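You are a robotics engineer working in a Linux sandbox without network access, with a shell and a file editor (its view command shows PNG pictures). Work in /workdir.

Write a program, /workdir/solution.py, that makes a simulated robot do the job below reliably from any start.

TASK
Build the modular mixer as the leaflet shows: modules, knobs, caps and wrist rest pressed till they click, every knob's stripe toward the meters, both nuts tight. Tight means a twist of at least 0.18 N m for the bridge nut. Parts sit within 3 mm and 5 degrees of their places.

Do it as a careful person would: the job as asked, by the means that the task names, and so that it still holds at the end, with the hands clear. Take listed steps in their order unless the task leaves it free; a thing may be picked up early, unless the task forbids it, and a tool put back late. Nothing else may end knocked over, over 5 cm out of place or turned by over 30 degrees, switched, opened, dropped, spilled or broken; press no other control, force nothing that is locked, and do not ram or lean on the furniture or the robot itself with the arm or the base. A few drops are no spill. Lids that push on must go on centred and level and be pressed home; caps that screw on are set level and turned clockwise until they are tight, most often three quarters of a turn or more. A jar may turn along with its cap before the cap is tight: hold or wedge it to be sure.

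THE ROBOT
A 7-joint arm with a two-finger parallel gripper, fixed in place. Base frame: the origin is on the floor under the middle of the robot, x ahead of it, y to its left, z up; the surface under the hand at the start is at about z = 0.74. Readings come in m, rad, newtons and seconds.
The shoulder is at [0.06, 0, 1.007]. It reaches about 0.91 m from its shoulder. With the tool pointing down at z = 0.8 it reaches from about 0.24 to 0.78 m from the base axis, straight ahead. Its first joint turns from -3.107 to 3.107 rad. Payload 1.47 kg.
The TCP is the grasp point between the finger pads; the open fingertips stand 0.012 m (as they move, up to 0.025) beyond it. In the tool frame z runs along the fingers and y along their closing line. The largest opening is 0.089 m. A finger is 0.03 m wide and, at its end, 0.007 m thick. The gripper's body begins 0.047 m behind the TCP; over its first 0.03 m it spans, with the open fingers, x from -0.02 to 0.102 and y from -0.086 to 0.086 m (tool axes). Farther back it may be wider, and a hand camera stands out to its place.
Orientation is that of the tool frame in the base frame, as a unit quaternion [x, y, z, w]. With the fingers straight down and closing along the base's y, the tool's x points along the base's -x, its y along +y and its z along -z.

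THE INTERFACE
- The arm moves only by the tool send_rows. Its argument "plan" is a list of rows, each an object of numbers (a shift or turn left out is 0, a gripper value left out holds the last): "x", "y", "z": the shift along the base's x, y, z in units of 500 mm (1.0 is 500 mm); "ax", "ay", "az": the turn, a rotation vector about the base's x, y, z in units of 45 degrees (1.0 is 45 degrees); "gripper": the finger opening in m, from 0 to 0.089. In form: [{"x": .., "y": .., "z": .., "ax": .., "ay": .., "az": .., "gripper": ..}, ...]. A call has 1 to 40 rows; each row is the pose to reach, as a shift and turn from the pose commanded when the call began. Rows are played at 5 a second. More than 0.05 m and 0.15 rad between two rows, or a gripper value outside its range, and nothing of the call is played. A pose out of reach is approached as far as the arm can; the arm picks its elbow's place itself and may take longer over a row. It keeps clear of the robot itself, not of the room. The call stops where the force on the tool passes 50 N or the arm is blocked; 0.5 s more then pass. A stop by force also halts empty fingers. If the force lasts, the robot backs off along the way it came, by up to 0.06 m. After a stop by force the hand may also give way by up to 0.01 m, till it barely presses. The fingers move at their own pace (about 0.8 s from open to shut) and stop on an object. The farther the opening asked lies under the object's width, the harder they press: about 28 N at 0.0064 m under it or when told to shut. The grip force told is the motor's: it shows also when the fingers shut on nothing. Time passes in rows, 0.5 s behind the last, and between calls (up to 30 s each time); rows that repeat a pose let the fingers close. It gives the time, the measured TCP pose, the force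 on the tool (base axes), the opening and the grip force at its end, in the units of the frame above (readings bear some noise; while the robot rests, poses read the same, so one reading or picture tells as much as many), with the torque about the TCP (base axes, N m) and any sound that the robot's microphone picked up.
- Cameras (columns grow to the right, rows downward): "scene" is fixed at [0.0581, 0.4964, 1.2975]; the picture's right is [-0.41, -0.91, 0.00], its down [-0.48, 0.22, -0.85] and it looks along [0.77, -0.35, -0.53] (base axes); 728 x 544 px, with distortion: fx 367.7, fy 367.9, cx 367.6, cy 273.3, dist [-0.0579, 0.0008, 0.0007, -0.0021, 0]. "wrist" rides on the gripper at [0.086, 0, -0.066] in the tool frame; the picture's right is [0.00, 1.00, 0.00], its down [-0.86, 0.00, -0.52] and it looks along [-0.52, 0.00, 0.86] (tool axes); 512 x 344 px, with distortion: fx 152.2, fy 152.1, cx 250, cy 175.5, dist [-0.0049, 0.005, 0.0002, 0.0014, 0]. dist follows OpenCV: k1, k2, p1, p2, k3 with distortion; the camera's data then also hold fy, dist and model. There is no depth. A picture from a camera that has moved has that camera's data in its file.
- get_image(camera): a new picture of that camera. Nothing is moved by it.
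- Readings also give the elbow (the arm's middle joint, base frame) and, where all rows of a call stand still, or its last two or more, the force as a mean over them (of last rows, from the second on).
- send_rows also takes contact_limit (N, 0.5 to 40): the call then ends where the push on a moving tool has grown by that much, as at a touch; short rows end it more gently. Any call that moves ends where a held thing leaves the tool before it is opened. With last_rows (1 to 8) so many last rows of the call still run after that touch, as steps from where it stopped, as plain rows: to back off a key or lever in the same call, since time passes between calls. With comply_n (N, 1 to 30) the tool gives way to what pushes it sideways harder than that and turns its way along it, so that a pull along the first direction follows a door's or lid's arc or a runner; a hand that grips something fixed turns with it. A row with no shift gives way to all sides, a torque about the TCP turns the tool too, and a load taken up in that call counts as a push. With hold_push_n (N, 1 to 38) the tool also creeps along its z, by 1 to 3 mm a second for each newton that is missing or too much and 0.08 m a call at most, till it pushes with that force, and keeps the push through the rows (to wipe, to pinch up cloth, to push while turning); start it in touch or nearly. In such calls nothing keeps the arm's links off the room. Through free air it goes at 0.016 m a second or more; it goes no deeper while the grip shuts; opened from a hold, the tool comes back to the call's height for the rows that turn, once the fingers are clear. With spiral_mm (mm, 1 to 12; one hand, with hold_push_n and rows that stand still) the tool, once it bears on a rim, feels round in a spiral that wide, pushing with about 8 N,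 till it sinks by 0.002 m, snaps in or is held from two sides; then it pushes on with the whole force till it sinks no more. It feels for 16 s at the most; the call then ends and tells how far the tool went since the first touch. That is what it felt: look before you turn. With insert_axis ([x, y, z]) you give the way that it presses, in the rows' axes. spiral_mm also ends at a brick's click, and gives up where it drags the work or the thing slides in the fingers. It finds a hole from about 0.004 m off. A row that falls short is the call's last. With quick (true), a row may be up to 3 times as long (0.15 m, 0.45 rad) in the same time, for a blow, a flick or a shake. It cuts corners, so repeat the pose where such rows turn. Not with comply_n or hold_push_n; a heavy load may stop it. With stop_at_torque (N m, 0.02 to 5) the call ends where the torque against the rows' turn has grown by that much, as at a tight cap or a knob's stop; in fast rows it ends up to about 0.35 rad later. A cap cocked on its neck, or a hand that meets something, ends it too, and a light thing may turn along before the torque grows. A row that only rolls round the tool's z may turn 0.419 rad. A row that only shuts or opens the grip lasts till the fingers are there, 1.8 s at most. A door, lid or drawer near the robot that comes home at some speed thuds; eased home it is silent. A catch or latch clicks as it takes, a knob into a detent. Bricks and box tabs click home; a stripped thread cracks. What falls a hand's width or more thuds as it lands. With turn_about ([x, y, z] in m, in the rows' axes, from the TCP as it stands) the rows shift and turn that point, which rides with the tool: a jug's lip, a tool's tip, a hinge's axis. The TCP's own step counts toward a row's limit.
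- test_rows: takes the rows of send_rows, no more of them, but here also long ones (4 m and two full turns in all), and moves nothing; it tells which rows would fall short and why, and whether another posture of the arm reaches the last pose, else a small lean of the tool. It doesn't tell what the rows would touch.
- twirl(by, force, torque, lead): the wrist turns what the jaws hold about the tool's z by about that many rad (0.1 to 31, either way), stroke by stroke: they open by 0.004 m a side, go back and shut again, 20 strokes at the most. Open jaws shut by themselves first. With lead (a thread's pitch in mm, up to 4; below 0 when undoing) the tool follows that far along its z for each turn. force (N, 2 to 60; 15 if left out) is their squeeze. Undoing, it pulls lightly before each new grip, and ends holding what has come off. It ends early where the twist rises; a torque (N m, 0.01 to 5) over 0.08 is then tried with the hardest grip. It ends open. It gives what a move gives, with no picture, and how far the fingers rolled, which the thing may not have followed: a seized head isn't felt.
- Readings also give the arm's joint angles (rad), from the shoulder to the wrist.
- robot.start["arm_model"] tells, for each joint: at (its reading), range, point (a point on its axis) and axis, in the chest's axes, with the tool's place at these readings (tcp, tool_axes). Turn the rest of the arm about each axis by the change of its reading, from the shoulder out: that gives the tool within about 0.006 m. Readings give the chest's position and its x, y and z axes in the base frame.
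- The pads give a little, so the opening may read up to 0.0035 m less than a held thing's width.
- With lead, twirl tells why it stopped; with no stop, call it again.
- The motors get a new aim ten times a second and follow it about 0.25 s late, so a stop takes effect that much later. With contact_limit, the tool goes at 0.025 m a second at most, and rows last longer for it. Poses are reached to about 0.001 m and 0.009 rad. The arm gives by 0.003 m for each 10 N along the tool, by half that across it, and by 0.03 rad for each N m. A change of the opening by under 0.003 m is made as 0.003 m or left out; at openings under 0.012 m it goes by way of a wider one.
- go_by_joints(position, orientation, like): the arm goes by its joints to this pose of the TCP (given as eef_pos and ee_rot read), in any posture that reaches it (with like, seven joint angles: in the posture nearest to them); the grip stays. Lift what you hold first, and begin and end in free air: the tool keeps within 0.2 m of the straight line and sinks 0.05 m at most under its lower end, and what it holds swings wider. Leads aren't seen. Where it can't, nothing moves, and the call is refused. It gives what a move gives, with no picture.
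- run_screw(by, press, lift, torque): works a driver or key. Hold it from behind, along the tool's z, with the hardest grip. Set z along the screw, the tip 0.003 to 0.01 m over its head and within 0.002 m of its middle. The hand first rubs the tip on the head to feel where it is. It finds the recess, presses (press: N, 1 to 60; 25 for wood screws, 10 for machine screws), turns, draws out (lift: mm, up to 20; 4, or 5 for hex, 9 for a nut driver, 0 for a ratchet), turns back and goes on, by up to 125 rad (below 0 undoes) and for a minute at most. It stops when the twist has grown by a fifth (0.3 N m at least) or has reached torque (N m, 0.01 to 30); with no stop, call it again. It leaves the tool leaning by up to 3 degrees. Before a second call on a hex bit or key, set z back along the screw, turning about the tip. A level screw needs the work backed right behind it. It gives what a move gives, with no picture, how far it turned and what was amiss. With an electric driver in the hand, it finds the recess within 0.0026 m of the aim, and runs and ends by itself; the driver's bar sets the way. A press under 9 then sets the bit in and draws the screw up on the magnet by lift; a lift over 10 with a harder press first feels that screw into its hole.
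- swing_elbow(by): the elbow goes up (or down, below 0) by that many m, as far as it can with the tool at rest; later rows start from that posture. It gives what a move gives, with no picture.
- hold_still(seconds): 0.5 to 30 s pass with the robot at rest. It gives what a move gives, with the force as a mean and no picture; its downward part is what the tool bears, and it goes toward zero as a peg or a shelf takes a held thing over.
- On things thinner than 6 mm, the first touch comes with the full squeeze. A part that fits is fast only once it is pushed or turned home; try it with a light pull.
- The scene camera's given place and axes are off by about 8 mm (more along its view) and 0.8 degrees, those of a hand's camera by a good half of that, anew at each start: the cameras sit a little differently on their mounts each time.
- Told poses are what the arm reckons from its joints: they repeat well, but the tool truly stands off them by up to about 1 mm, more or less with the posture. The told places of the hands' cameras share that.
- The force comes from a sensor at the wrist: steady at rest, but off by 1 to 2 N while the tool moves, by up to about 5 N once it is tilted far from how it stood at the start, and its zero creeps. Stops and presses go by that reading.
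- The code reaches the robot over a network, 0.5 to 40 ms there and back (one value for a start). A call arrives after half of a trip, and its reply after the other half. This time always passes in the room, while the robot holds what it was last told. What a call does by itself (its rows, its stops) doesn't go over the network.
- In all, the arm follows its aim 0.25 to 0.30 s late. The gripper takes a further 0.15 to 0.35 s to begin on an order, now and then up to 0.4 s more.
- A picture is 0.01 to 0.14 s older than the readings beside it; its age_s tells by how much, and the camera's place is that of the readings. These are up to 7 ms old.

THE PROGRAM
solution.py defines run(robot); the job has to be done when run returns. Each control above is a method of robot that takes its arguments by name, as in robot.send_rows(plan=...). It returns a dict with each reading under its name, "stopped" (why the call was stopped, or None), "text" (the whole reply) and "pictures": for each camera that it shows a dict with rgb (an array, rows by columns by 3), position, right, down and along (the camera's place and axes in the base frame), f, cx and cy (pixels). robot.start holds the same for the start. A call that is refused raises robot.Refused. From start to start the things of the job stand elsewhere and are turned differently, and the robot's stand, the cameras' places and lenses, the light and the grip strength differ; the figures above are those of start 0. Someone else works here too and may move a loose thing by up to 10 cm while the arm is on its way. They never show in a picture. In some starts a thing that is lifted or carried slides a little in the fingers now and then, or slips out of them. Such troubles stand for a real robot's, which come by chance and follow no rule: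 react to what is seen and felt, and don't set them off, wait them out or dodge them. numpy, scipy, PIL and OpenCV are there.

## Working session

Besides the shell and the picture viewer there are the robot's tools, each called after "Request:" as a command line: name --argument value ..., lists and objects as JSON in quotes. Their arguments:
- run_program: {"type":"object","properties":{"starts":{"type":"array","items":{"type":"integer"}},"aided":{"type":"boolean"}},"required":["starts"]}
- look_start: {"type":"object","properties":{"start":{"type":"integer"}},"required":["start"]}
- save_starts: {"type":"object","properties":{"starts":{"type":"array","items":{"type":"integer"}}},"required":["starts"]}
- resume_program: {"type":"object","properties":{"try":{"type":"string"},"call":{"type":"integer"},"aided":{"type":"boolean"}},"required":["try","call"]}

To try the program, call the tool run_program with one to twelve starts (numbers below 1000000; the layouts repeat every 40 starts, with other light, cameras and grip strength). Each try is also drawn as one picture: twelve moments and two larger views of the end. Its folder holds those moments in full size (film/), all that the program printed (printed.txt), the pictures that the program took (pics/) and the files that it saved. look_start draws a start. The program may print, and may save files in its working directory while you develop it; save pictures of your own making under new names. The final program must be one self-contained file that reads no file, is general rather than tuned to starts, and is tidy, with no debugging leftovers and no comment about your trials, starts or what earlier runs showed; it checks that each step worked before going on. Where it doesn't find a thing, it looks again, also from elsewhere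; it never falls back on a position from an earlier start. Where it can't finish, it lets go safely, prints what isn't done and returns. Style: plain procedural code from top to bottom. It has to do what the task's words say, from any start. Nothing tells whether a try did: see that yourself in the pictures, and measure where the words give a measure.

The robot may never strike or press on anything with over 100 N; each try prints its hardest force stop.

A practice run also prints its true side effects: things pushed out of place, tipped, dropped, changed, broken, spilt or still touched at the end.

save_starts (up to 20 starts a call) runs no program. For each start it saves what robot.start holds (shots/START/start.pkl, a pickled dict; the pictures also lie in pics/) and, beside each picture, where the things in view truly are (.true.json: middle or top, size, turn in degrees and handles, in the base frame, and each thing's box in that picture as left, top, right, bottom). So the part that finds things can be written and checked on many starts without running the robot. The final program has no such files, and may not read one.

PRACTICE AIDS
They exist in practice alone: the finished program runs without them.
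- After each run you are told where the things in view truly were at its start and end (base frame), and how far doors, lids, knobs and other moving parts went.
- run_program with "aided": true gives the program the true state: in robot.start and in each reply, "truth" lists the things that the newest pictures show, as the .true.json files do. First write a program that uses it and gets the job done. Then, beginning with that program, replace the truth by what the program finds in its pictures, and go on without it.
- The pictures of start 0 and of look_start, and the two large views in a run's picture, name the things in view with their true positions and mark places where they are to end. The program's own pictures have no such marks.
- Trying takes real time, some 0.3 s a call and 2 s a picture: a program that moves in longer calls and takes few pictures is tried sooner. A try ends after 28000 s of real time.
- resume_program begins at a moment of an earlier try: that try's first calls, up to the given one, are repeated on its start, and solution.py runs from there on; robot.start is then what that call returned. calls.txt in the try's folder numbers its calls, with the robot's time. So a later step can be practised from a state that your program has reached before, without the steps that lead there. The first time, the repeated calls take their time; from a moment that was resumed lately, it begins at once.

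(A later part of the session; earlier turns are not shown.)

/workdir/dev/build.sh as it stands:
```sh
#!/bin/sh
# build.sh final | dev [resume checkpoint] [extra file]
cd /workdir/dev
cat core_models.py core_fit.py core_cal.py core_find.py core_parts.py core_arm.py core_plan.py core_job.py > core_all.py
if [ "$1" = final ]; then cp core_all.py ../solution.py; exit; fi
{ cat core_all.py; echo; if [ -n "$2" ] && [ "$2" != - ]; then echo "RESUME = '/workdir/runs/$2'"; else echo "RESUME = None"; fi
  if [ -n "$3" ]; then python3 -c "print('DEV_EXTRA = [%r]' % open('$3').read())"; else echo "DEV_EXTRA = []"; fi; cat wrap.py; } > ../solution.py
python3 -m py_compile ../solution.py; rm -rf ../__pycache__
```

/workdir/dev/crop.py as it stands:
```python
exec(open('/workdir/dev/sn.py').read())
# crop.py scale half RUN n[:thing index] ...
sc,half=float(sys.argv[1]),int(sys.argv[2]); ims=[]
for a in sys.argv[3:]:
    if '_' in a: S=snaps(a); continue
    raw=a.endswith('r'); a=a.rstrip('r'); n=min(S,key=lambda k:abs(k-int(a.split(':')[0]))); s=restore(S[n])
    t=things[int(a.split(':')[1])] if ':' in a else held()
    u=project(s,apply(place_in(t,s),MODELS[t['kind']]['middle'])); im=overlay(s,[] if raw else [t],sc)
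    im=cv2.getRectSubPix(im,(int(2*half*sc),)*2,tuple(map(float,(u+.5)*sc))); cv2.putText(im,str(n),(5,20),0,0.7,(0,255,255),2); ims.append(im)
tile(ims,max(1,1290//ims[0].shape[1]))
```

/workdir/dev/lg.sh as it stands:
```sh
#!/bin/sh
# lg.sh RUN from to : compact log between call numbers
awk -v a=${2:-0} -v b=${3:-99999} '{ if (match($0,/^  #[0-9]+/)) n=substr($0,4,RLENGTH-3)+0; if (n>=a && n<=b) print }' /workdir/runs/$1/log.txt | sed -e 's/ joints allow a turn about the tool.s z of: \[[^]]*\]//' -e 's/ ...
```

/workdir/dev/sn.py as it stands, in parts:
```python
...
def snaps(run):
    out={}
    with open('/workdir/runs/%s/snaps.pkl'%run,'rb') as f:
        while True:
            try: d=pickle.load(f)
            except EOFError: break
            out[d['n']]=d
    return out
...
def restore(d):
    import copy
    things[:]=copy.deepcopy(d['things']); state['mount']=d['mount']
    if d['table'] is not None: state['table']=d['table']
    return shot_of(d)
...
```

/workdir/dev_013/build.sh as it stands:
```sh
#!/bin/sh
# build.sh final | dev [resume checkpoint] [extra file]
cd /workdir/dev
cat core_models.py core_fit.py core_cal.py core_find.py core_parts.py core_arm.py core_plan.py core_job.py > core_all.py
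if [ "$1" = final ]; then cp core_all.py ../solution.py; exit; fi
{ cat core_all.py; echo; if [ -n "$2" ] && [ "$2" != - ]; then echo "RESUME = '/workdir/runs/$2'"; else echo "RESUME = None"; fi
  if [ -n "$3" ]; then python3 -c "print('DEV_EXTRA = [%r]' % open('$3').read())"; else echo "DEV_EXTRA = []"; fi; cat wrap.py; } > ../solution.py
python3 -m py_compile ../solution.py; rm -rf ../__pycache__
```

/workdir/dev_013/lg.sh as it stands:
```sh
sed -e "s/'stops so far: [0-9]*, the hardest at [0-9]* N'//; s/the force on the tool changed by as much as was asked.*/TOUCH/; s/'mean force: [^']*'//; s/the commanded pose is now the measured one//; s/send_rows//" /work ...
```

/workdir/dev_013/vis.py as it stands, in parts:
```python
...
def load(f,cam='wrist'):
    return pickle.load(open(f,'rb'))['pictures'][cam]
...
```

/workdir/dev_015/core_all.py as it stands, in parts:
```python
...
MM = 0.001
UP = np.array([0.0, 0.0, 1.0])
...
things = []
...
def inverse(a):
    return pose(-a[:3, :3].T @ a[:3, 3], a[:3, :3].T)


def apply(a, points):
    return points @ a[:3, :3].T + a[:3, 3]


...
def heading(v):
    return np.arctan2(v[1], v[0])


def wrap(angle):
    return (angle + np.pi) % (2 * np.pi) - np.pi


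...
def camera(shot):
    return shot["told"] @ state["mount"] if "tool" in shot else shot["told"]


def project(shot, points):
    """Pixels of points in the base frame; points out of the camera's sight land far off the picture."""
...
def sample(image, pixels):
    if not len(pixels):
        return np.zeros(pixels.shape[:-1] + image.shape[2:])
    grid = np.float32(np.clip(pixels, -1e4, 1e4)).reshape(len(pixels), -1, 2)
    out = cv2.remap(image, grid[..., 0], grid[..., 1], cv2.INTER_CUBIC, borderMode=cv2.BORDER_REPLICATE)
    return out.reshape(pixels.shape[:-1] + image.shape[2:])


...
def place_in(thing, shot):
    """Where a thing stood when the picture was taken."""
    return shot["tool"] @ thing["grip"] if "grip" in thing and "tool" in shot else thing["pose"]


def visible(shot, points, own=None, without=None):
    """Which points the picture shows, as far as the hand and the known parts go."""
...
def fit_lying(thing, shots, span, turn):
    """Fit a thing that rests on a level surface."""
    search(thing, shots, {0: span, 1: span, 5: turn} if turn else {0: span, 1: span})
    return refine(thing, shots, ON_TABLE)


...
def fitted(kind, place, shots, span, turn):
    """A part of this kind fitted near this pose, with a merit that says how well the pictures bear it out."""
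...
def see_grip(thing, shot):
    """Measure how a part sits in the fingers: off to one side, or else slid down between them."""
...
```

```bash
cd /workdir; sh dev/lg.sh 014_start0 303 314 190; sh dev/lg.sh 014_start3 272 284 190; export OMP_NUM_THREADS=1; python3 dev/crop.py 8 24 014_start0 308r 014_start3 275r 014_start0 435r 014_start4 263r 014_start0 308 014_start3 275 014_start0 435
```

```text
#303 2 t603 p[607.6 -170.3 795.2] F[0.4 0.3 0.1] Tz-0.01 w30.8 g0
#304 2 t604 p[606.7 -169.9 795.3] F[0.3 0.2 0.3] Tz0.00 w30.8 g0
#305 7{cl6} t606 p[606.1 -170.0 769.2] F[0.3 0.4 0.5] Tz-0.01 w30.8 g0
#306 3 t608 p[606.1 -170.0 769.2] F[0.4 0.3 0.5] Tz0.00 w18.8 g28
#307 24 t613 p[509.3 88.0 836.6] F[0.5 0.3 0.3] Tz-0.01 w18.8 g28
frame @308 0.63 (-0.4 1.1 -0.0|-0.1 -0.0 0.0) ERR[-0.8 0.4 -0.5|-0.4] tilt 0 mixe
grip @308 knob7.red 0.63 change (0.3 0.2 -0.1|0.1 2.5 0.0) ERR[-1.1 0.9 0.0|1.6] tilt 1 push
#309 2 t615 p[509.2 88.6 831.2] F[0.4 0.5 0.4] Tz-0.01 w18.0 g28
#310 2 t616 p[509.9 87.1 831.1] F[0.5 0.5 0.2] Tz-0.01 w18.0 g28
#311 2 t617 p[509.5 88.6 831.2] F[0.7 0.2 0.1] Tz-0.01 w18.0 g27
#312 2 t618 p[509.9 88.2 831.3] F[0.4 0.4 0.0] Tz-0.01 w18.0 g28
lined True (-0.4 -0.1 15.5|-0.3 0.3 0.2)
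#313 10{cl3} t620 p[509.8 87.8 817.0] F[0.1 0.8 1.0] Tz-0.01 w18.0 g28 stopped in row 9: TOUCH
above 1.2
#314 6{hp14} t622 p[509.5 88.3 815.4] F[-6.4 -0.5 14.2] Tz-0.05 w18.0 g28 heard: snap
PRESS knob7.red True : snap
#272 24 t631 p[584.8 -99.8 836.1] F[0.0 -0.2 0.4] Tz0.00 w18.1 g27
frame @273 0.64 (-0.1 0.5 0.0|0.1 -0.0 -0.0) ERR[-0.4 -0.0 -0.5|0.1] tilt 0 mixe
grip @273 knob8.red 0.70 change (-0.1 0.4 -0.0|9.6 -5.3 -1.5) ERR[-0.6 1.1 -0.3|-8.8] tilt 0 push
#274 3 t632 p[585.8 -102.9 835.5] F[-0.2 -0.6 0.5] Tz-0.01 w18.1 g28
frame @275 0.67 (-0.4 -0.0 0.0|-0.1 -0.0 -0.0) ERR[-0.0 0.1 -0.5|0.1] tilt 0 mixe
grip @275 knob8.red 0.69 change (-0.3 -0.2 0.1|-3.3 -0.4 0.3) ERR[-0.1 0.7 -0.6|-5.6] tilt 6 push
#276 2 t633 p[585.7 -102.4 830.1] F[-0.2 -0.5 0.5] Tz-0.01 w18.1 g28
#277 2 t634 p[585.4 -102.5 830.2] F[0.1 -0.4 0.4] Tz-0.01 w18.1 g27
#278 2 t635 p[585.7 -102.0 830.3] F[-0.1 -0.4 0.5] Tz-0.01 w18.1 g28
#279 2 t636 p[585.7 -101.9 830.3] F[0.0 -0.5 0.5] Tz-0.01 w18.1 g28
lined True (-0.4 -0.0 15.0|0.1 0.0 0.3)
#280 10{cl3} t638 p[585.3 -102.4 817.0] F[-0.4 -0.6 1.4] Tz0.00 w18.1 g28 stopped in row 9: TOUCH
above 1.7
#281 6{hp14} t640 p[585.6 -102.2 815.0] F[-6.6 -0.1 14.4] Tz0.00 w18.1 g28
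above -0.3
#282 6{hp20} t642 p[585.6 -102.2 814.9] F[-7.3 -0.2 18.2] Tz0.01 w18.1 g28
above -0.4
#283 6{hp26} t644 p[585.7 -101.9 814.6] F[-12.8 0.5 26.7] Tz0.00 w18.1 g28 heard: snap
PRESS knob8.red True : snap
#284 3 t646 p[585.0 -102.4 814.6] F[0.0 -0.5 0.2] Tz0.00 w27.3 g0Traceback (most recent call last):
  File "/workdir/dev/crop.py", line 8, in <module>
    u=project(s,apply(place_in(t,s),MODELS[t['kind']]['middle'])); im=overlay(s,[] if raw else [t],sc)
                      ~~~~~~~~^^^^^
  File "<string>", line 359, in place_in
TypeError: argument of type 'NoneType' is not iterable
```

```bash
cd /workdir && cat > dev/k2.py <<'EOF'
exec(open('/workdir/dev/sn.py').read())
R=[]
for run in sys.argv[1:]:
    S=snaps(run)
    for k in sorted(S):
        d=S[k]; h=[t for t in d['things'] if 'grip' in t and t['kind']=='knob']
        if not h or k>900: continue
        tool=d['shot']['tool']; p=(tool@h[0]['grip'])[:3,3]
        c=[u for u in d['truth'] if 'knob' in u['name'] and np.linalg.norm(np.array(u['centre'])-p)<0.02]
        if not c or tool[2,2]>-0.99: continue
        rel=np.degrees(wrap(np.radians(c[0]['yaw'])-heading(tool[:,1]))); plan=np.degrees(wrap(heading((tool@h[0]['grip'])[:,0])-heading(tool[:,1])))
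        R.append((rel,d['shot']['width']*1e3,plan,c[0]['tilt'],run,k))
pickle.dump(R,open('/workdir/dev/k2.pkl','wb'))
from collections import Counter
C=Counter((int(round(((r[0]+90)%180-90)/3)*3),round(r[1],1)) for r in R)
for a in sorted({k[0] for k in C}): print(a,{k[1]:v for k,v in sorted(C.items()) if k[0]==a})
print([(r[4],r[5],round(r[2]),round(r[0]),round(r[1],1),r[3]) for r in R if abs(wrap(np.radians(r[0]-r[2])))>0.12])
EOF
export OMP_NUM_THREADS=1; python3 dev/k2.py $(cd runs; ls -d 013* 014* 015*)
```

```text
-90 {18.8: 1}
-87 {18.8: 3}
-69 {18.0: 1}
-45 {18.7: 5}
-42 {18.7: 22, 18.8: 2}
-39 {18.7: 2}
-36 {18.7: 4}
-24 {18.0: 4, 18.2: 1, 18.3: 1}
-21 {17.9: 1, 18.0: 5, 18.1: 8}
-18 {18.0: 2}
-3 {18.7: 4, 18.8: 2, 18.9: 2}
0 {18.7: 83, 18.8: 125, 18.9: 22}
3 {18.7: 14, 18.8: 3, 18.9: 5}
18 {18.0: 4}
21 {18.0: 15, 18.1: 3, 18.2: 1}
24 {18.0: 1, 18.1: 1}
42 {18.9: 2}
45 {18.7: 1}
60 {18.5: 5}
63 {17.8: 1}
66 {18.0: 1}
87 {18.8: 2}
[('013_start6', 387, 0, 17, 18.0, 0), ('014_start3', 275, -167, -158, 18.1, 6), ('014_start35', 756, 0, -18, 18.0, 1), ('014_start63', 644, -45, -38, 18.7, 0), ('014_start9', 707, 67, 60, 18.5, 0), ('014_start9', 709, 73, 59, 18.5, 3), ('014_start9', 720, 76, 60, 18.5, 4), ('014_start9', 728, 76, 60, 18.5, 3), ('014_start9', 739, 76, 60, 18.5, 5), ('015_start1', 172, -97, -86, 18.8, 1), ('015_start17', 186, 0, 19, 18.0, 0)]
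```

```bash
cd /workdir && export OMP_NUM_THREADS=1; grep -h '^grip.*knob' runs/015*/log.txt | sed -E 's/.*\|([-0-9.]+)\] tilt.*/\1/' | sort -n | awk '{printf "%s ",$1}'; echo; grep -h '^inspect.*knob' runs/015*/log.txt | sed -E 's/.*\|([-0-9.]+)\] tilt.*/\1/' | sort -n | awk '{printf "%s ",$1}'; echo; grep -n '^grip.*knob' runs/015_start71/log.txt | head -3 | cut -c1-60; grep  '^grip.*knob' runs/015_start18/log.txt | head -8 | cut -c1-120;  grep '^stripe' runs/015_start71/log.txt | sed -n '13,14p'
```

```text
-10.8 -2.0 -1.6 -1.6 -1.5 -1.4 -1.2 -1.2 -1.1 -1.1 -1.1 -1.0 -0.9 -0.9 -0.8 -0.8 -0.8 -0.8 -0.8 -0.8 -0.7 -0.7 -0.6 -0.6 -0.6 -0.6 -0.6 -0.6 -0.5 -0.5 -0.4 -0.4 -0.4 -0.4 -0.4 -0.3 -0.3 -0.3 -0.3 -0.3 -0.2 -0.2 -0.2 -0.1 -0.1 0.0 0.0 0.0 0.0 0.1 0.1 0.1 0.1 0.1 0.1 0.2 0.2 0.2 0.3 0.3 0.3 0.3 0.4 0.4 0.4 0.4 0.4 0.4 0.4 0.5 0.5 0.6 0.6 0.6 0.7 0.7 0.7 0.7 0.8 1.0 1.0 1.1 1.1 1.1 1.1 1.3 1.3 2.5 2.9 3.1 4.0 
-6.2 -5.9 -3.7 -3.0 -2.6 -2.5 -2.0 -2.0 -1.8 -1.5 -1.5 -1.5 -1.4 -1.4 -1.4 -1.4 -1.4 -1.3 -1.3 -1.2 -1.2 -1.2 -1.1 -1.1 -1.1 -1.0 -1.0 -0.9 -0.9 -0.9 -0.9 -0.9 -0.9 -0.8 -0.8 -0.7 -0.7 -0.7 -0.7 -0.6 -0.6 -0.6 -0.6 -0.6 -0.5 -0.5 -0.5 -0.4 -0.4 -0.4 -0.4 -0.4 -0.3 -0.3 -0.2 -0.2 -0.2 -0.1 -0.1 -0.1 -0.0 -0.0 0.0 0.0 0.0 0.1 0.1 0.1 0.1 0.2 0.2 0.2 0.3 0.5 0.6 0.6 0.6 0.7 0.9 0.9 1.0 1.0 1.0 1.1 1.3 1.4 1.4 1.4 1.4 1.4 1.5 1.5 1.5 1.6 1.9 2.6 2.6 2.6 2.8 3.6 3.6 4.3 4.7 5.3 5.4 
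222:grip @172 knob6.red 0.75 change (-0.1 0.1 0.7|1.7 2.5 -0
248:grip @190 knob7.red 0.82 change (-0.4 0.2 0.5|0.0 2.3 0.
274:grip @208 knob10.blue 0.80 change (-0.2 0.4 0.9|-2.1 2.1
grip @173 knob6.red 0.66 change (-1.0 0.5 0.3|-1.1 -0.8 -0.2) ERR[-0.1 -0.4 0.2|1.3] tilt 0 push
grip @193 knob5.red 0.58 change (-1.8 0.6 0.3|-5.8 -0.0 0.2) ERR[-0.6 -0.2 -0.5|4.0] tilt 0 push
grip @211 knob10.blue 0.59 change (-1.0 0.0 0.6|-0.6 1.4 0.6) ERR[-0.8 -0.0 -0.4|0.1] tilt 0 push
grip @229 knob11.blue 0.67 change (-0.7 0.0 0.9|0.1 1.2 0.1) ERR[-1.1 0.7 -0.6|1.1] tilt 0 push
grip @247 knob8.red 0.68 change (-0.5 0.3 0.7|2.7 0.0 -1.0) ERR[-0.2 -0.7 -0.4|-1.6] tilt 0 push
grip @265 knob12.blue 0.66 change (-1.6 0.0 0.7|0.5 0.3 0.4) ERR[-0.5 -0.1 -0.4|-0.4] tilt 0 push
grip @282 knob9.blue 0.70 change (-1.3 0.1 0.9|2.0 -0.9 -0.2) ERR[-0.2 0.3 -0.8|-0.8] tilt 0 push
grip @301 knob7.red 0.68 change (-0.8 0.3 0.6|-2.7 -0.2 -0.3) ERR[-0.1 -0.4 -1.1|1.0] tilt 0 push
stripe @374 knob5.red 0.3 ERR[0.0 -0.5 0.2|-0.9] tilt 0 push
stripe @374 knob10.blue -6.0 ERR[0.0 -0.5 0.2|3.1] tilt 0 push
```

```bash
cd /workdir && export OMP_NUM_THREADS=1; grep '^grip.*knob' runs/015*/log.txt | awk -F'|' '{split($3,a,"]"); if (a[1]>2.2||a[1]<-2.2) print}' | cut -c6-140; python3 dev/crop.py 9 17 015_start18 193r 173r 015_start1 172r 015_start71 190r
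```

```text
015_start1/log.txt:grip @170 knob5.red 0.73 change (-0.4 -0.3 0.6|7.0 -1.5 -0.5) ERR[-0.6 0.9 -0.4|-10.8] tilt 0 push
015_start10/log.txt:grip @155 knob11.blue 0.87 change (-0.7 -0.2 1.0|0.2 1.7 -0.0) ERR[1.1 1.2 -1.2|2.9] tilt 0 push
015_start13/log.txt:grip @225 knob9.blue 0.78 change (-0.2 0.4 0.5|-1.3 1.5 -0.3) ERR[-0.7 -2.0 -0.9|2.5] tilt 0 push
015_start18/log.txt:grip @193 knob5.red 0.58 change (-1.8 0.6 0.3|-5.8 -0.0 0.2) ERR[-0.6 -0.2 -0.5|4.0] tilt 0 push
015_start71/log.txt:grip @208 knob10.blue 0.80 change (-0.2 0.4 0.9|-2.1 2.1 -0.1) ERR[-0.2 -0.7 -0.6|3.1] tilt 0 push
```

View /workdir/v/t.png

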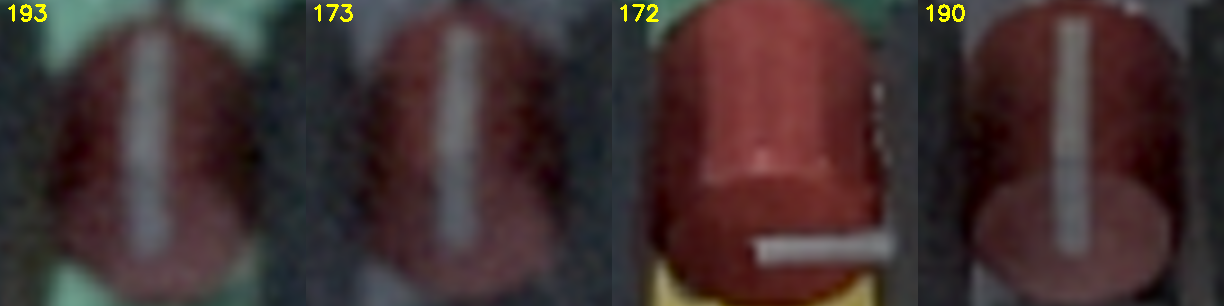

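```bash
cd /workdir && cat > dev/k3.py <<'EOF'
exec(open('/workdir/dev/sn.py').read())
# collect knob cases: (type, thing list, shots, index, truth yaw)
import copy
C=[]
for run in sys.argv[1:]:
    S=snaps(run); log=open('/workdir/runs/%s/log.txt'%run).read().split('\n'); ks=sorted(S); seen=set()
    for j,l in enumerate(log):
        w=l.split()
        if len(w)>2 and w[0] in('grip','confirm','stripe') and w[2].startswith('knob') and 'ERR' in l and ' tilt 0 ' in l+' ':
            n=int(w[1][1:]); i=int(w[2][4:].split('.')[0])
            if n not in S or n>900 or (w[0],i,n if w[0]!='stripe' else 0) in seen: continue
            seen.add((w[0],i,n if w[0]!='stripe' else 0))
            d=S[n]; t=d['things'][i]
            if t['pose'] is None: continue
            p=(d['shot']['tool']@t['grip'] if 'grip' in t else t['pose'])[:3,3]
            u=min([u for u in d['truth'] if 'knob' in u['name']],key=lambda u:np.linalg.norm(np.array(u['centre'])-p))
            ty=w[0] if w[0]!='confirm' else 'pick' if any(x.startswith('PLAN') for x in log[j-3:j]) else 'inspect'
            C.append((ty,run,n,i,u['yaw'],[S[k] for k in ([ks[ks.index(n)-1],n] if w[0]=='stripe' else [n])]))
pickle.dump(C,open('/workdir/dev/k3.pkl','wb')); print(len(C))
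EOF
export OMP_NUM_THREADS=1; python3 dev/k3.py $(cd runs; ls -d 013* 014* 015*)
cat > dev/k4.py <<'EOF'
exec(open('/workdir/dev/sn.py').read())
def stripe_line(knob, shots, prior=0.25, side=True):
    across = np.arange(-3.25, 3.3, 0.25)
    path = [(y, 18) for y in np.arange(1.5, 7.1, 0.5)] + ([(9.5 - 0.05 * z, z) for z in range(4, 16, 2)] if side else [])
    points = np.array([[(x, y if z == 18 else np.sqrt(y * y - x * x), z) for x in across] for y, z in path]) * MM
    normals = np.array([UP if z == 18 else (0, 1, 0) for _, z in path])
    levers, moment, inertia = points[:, 13, 1] / MM, 0.0, 1e-6
    for shot in shots:
        place = place_in(knob, shot)
        sight = apply(inverse(place), camera(shot)[:3, 3]) - points[:, 13]
        facing = np.sum(sight * normals, 1) / np.linalg.norm(sight, axis=1)
        seen = (facing > 0.35) & visible(shot, apply(place, points[:, 13]), knob)
        light = sample(shot["rgb"][..., 0 if knob['colour']=='blue' else 1], project(shot, apply(place, points)))
        light = light - np.linspace(light[:, :2].mean(1), light[:, -2:].mean(1), len(across), axis=1)
        ridge = np.maximum(light - 0.4 * light.max(1, keepdims=True), 0) + 1e-9
        offsets = ridge @ across / ridge.sum(1)
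        weight = seen * (light.max(1) > 10) / 0.2 ** 2
        rows = np.c_[np.ones(len(path)), -levers]
        for _ in range(3):
            normal = rows.T @ (rows * weight[:, None]) + np.diag([prior ** -2.0, 1e-3])
            step = np.linalg.solve(normal, rows.T @ (weight * offsets))
            weight = seen * (light.max(1) > 10) / 0.2 ** 2 / (1 + ((offsets - rows @ step) / 0.2) ** 2)
        sure = 1 / np.linalg.inv(normal)[1, 1]
        moment, inertia = moment + sure * step[1], inertia + sure
    return moment / inertia, inertia ** -0.5
C=pickle.load(open('/workdir/dev/k3.pkl','rb')); R={}
for ty,run,n,i,yaw,ds in C:
    shots=[restore(d) for d in ds]; t=things[i]; s=shots[-1]
    if ty=='grip':
        fit_lying(things[0],[s],0.003,0.01); see_grip(t,s); tr=t
    else:
        p=t['pose']; t['pose']=None; tr=fitted('knob',p,shots,0.001 if ty=='stripe' else 0.006,0); tr['colour']=t['colour']
    e0=wrap(heading(place_in(tr,s)[:,0])-np.radians(yaw)); out=[e0]
    for kw in ({'prior':0.1},{'prior':0.25},{'prior':1.0},{'prior':0.25,'side':False},{'prior':2,'side':False}):
        a,sg=stripe_line(tr,shots,**kw); out.append(e0+a)
    R.setdefault(ty,[]).append((np.degrees(out),run,n))
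for ty,v in R.items():
    E=np.array([a for a,_,_ in v]); print(ty,len(E),'rms',np.sqrt(np.mean(np.clip(E,-10,10)**2,0)).round(2),'p95',np.percentile(abs(E),95,0).round(1),'max',abs(E).max(0).round(1))
    for a,run,n in sorted(v,key=lambda x:-abs(x[0][2]))[:4]: print('    ',run,n,a.round(1))
EOF
sh dev/build.sh dev; time python3 dev/k4.py
```

```text
806
inspect 252 rms [1.69 1.35 0.86 0.86 0.86 0.87] p95 [3.9 3.  1.6 1.6 1.6 1.7] max [6.6 5.8 2.9 3.  2.9 3.1]
     015_start1 316 [6.6 5.7 2.9 0.9 2.9 0.7]
     014_start1 283 [3.7 3.5 2.8 2.4 2.8 2.4]
     015_start11 373 [-6.3 -5.8 -2.4 -0.5 -2.4 -0.4]
     015_start8 274 [-1.2 -1.7 -2.2 -2.5 -2.2 -2.6]
pick 273 rms [1.8  1.61 1.77 1.94 1.77 1.95] p95 [3.4 3.1 2.2 2.4 2.2 2.2] max [ 9.2 10.3 12.  13.8 12.  14.2]
     014_start1 412 [ -9.2 -10.3 -12.  -13.8 -12.  -14. ]
     014_start1 392 [ -6.7  -8.7 -10.2 -13.  -10.2 -13.3]
     014_start1 416 [ -6.4  -5.8  -9.2 -13.2  -9.2 -13.7]
     014_start1 420 [ -8.2  -5.3  -9.2 -13.6  -9.2 -14.1]
grip 193 rms [1.7  1.64 1.4  1.43 1.41 1.25] p95 [3.1 3.  2.4 2.5 3.1 2.4] max [13.1 11.2  6.7  6.9  6.7  3.9]
     014_start9 707 [13.1 11.2  6.7  3.5  6.7  3.3]
     014_start94 270 [ 3.1  4.3  6.1  6.9 -0.8 -0.7]
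     014_start19 352 [2.2 6.4 5.5 2.7 5.5 2.4]
     014_start35 773 [4.9 5.  4.1 3.7 2.1 0.9]
stripe 88 rms [1.77 1.43 0.78 0.61 0.78 0.61] p95 [3.4 2.7 1.4 1.1 1.4 1.1] max [4.  3.3 1.8 1.6 1.8 1.6]
     015_start7 278 [-3.2 -2.7 -1.8 -1.2 -1.8 -1.2]
     015_start71 374 [-3.8 -3.2 -1.7 -0.7 -1.7 -0.7]
     015_start18 336 [-1.2 -1.5 -1.6 -1.6 -1.6 -1.6]
     015_start10 284 [-2.8 -2.2 -1.5 -1.1 -1.5 -1.1]
real	0m44.042s
user	0m43.982s
sys	0m0.228s
```

```bash
cd /workdir; ls dev; wc -l dev/core_*.py dev/wrap.py; cat dev/build.sh
```

```text
build.sh
c1.py
c2.py
c3.py
c4.py
core_all.py
core_arm.py
core_cal.py
core_find.py
core_fit.py
core_job.py
core_models.py
core_parts.py
core_plan.py
crop.py
d6.npy
data.py
devtools.py
e1.py
e2.py
e3.py
e4.py
e_common.py
exp_move.py
f1.py
f10.py
f11.py
f12.py
f2.py
f3.py
f4.py
f5.py
f6.py
f7.py
f8.py
f9.py
frames.pkl
k1.py
k2.pkl
k2.py
k3.pkl
k3.py
k4.py
lg.sh
lib0.py
load.py
long0.pkl
long35.pkl
m1.py
m2.py
m3.py
m4.py
m5.py
m6.py
m7.py
mk.sh
mont.py
mount6.npy
mounts.pkl
p1.py
p2.py
rel.py
s1.py
sm.sh
sn.py
sub.py
t1.py
t2.py
t3.py
vis.py
wrap.py
  1716 dev/core_all.py
   126 dev/core_arm.py
    17 dev/core_cal.py
   128 dev/core_find.py
   228 dev/core_fit.py
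   486 dev/core_job.py
   290 dev/core_models.py
   235 dev/core_parts.py
   206 dev/core_plan.py
    92 dev/wrap.py
  3524 total
#!/bin/sh
# build.sh final | dev [resume checkpoint] [extra file]
cd /workdir/dev
cat core_models.py core_fit.py core_cal.py core_find.py core_parts.py core_arm.py core_plan.py core_job.py > core_all.py
if [ "$1" = final ]; then cp core_all.py ../solution.py; exit; fi
{ cat core_all.py; echo; if [ -n "$2" ] && [ "$2" != - ]; then echo "RESUME = '/workdir/runs/$2'"; else echo "RESUME = None"; fi
  if [ -n "$3" ]; then python3 -c "print('DEV_EXTRA = [%r]' % open('$3').read())"; else echo "DEV_EXTRA = []"; fi; cat wrap.py; } > ../solution.py
python3 -m py_compile ../solution.py; rm -rf ../__pycache__
```

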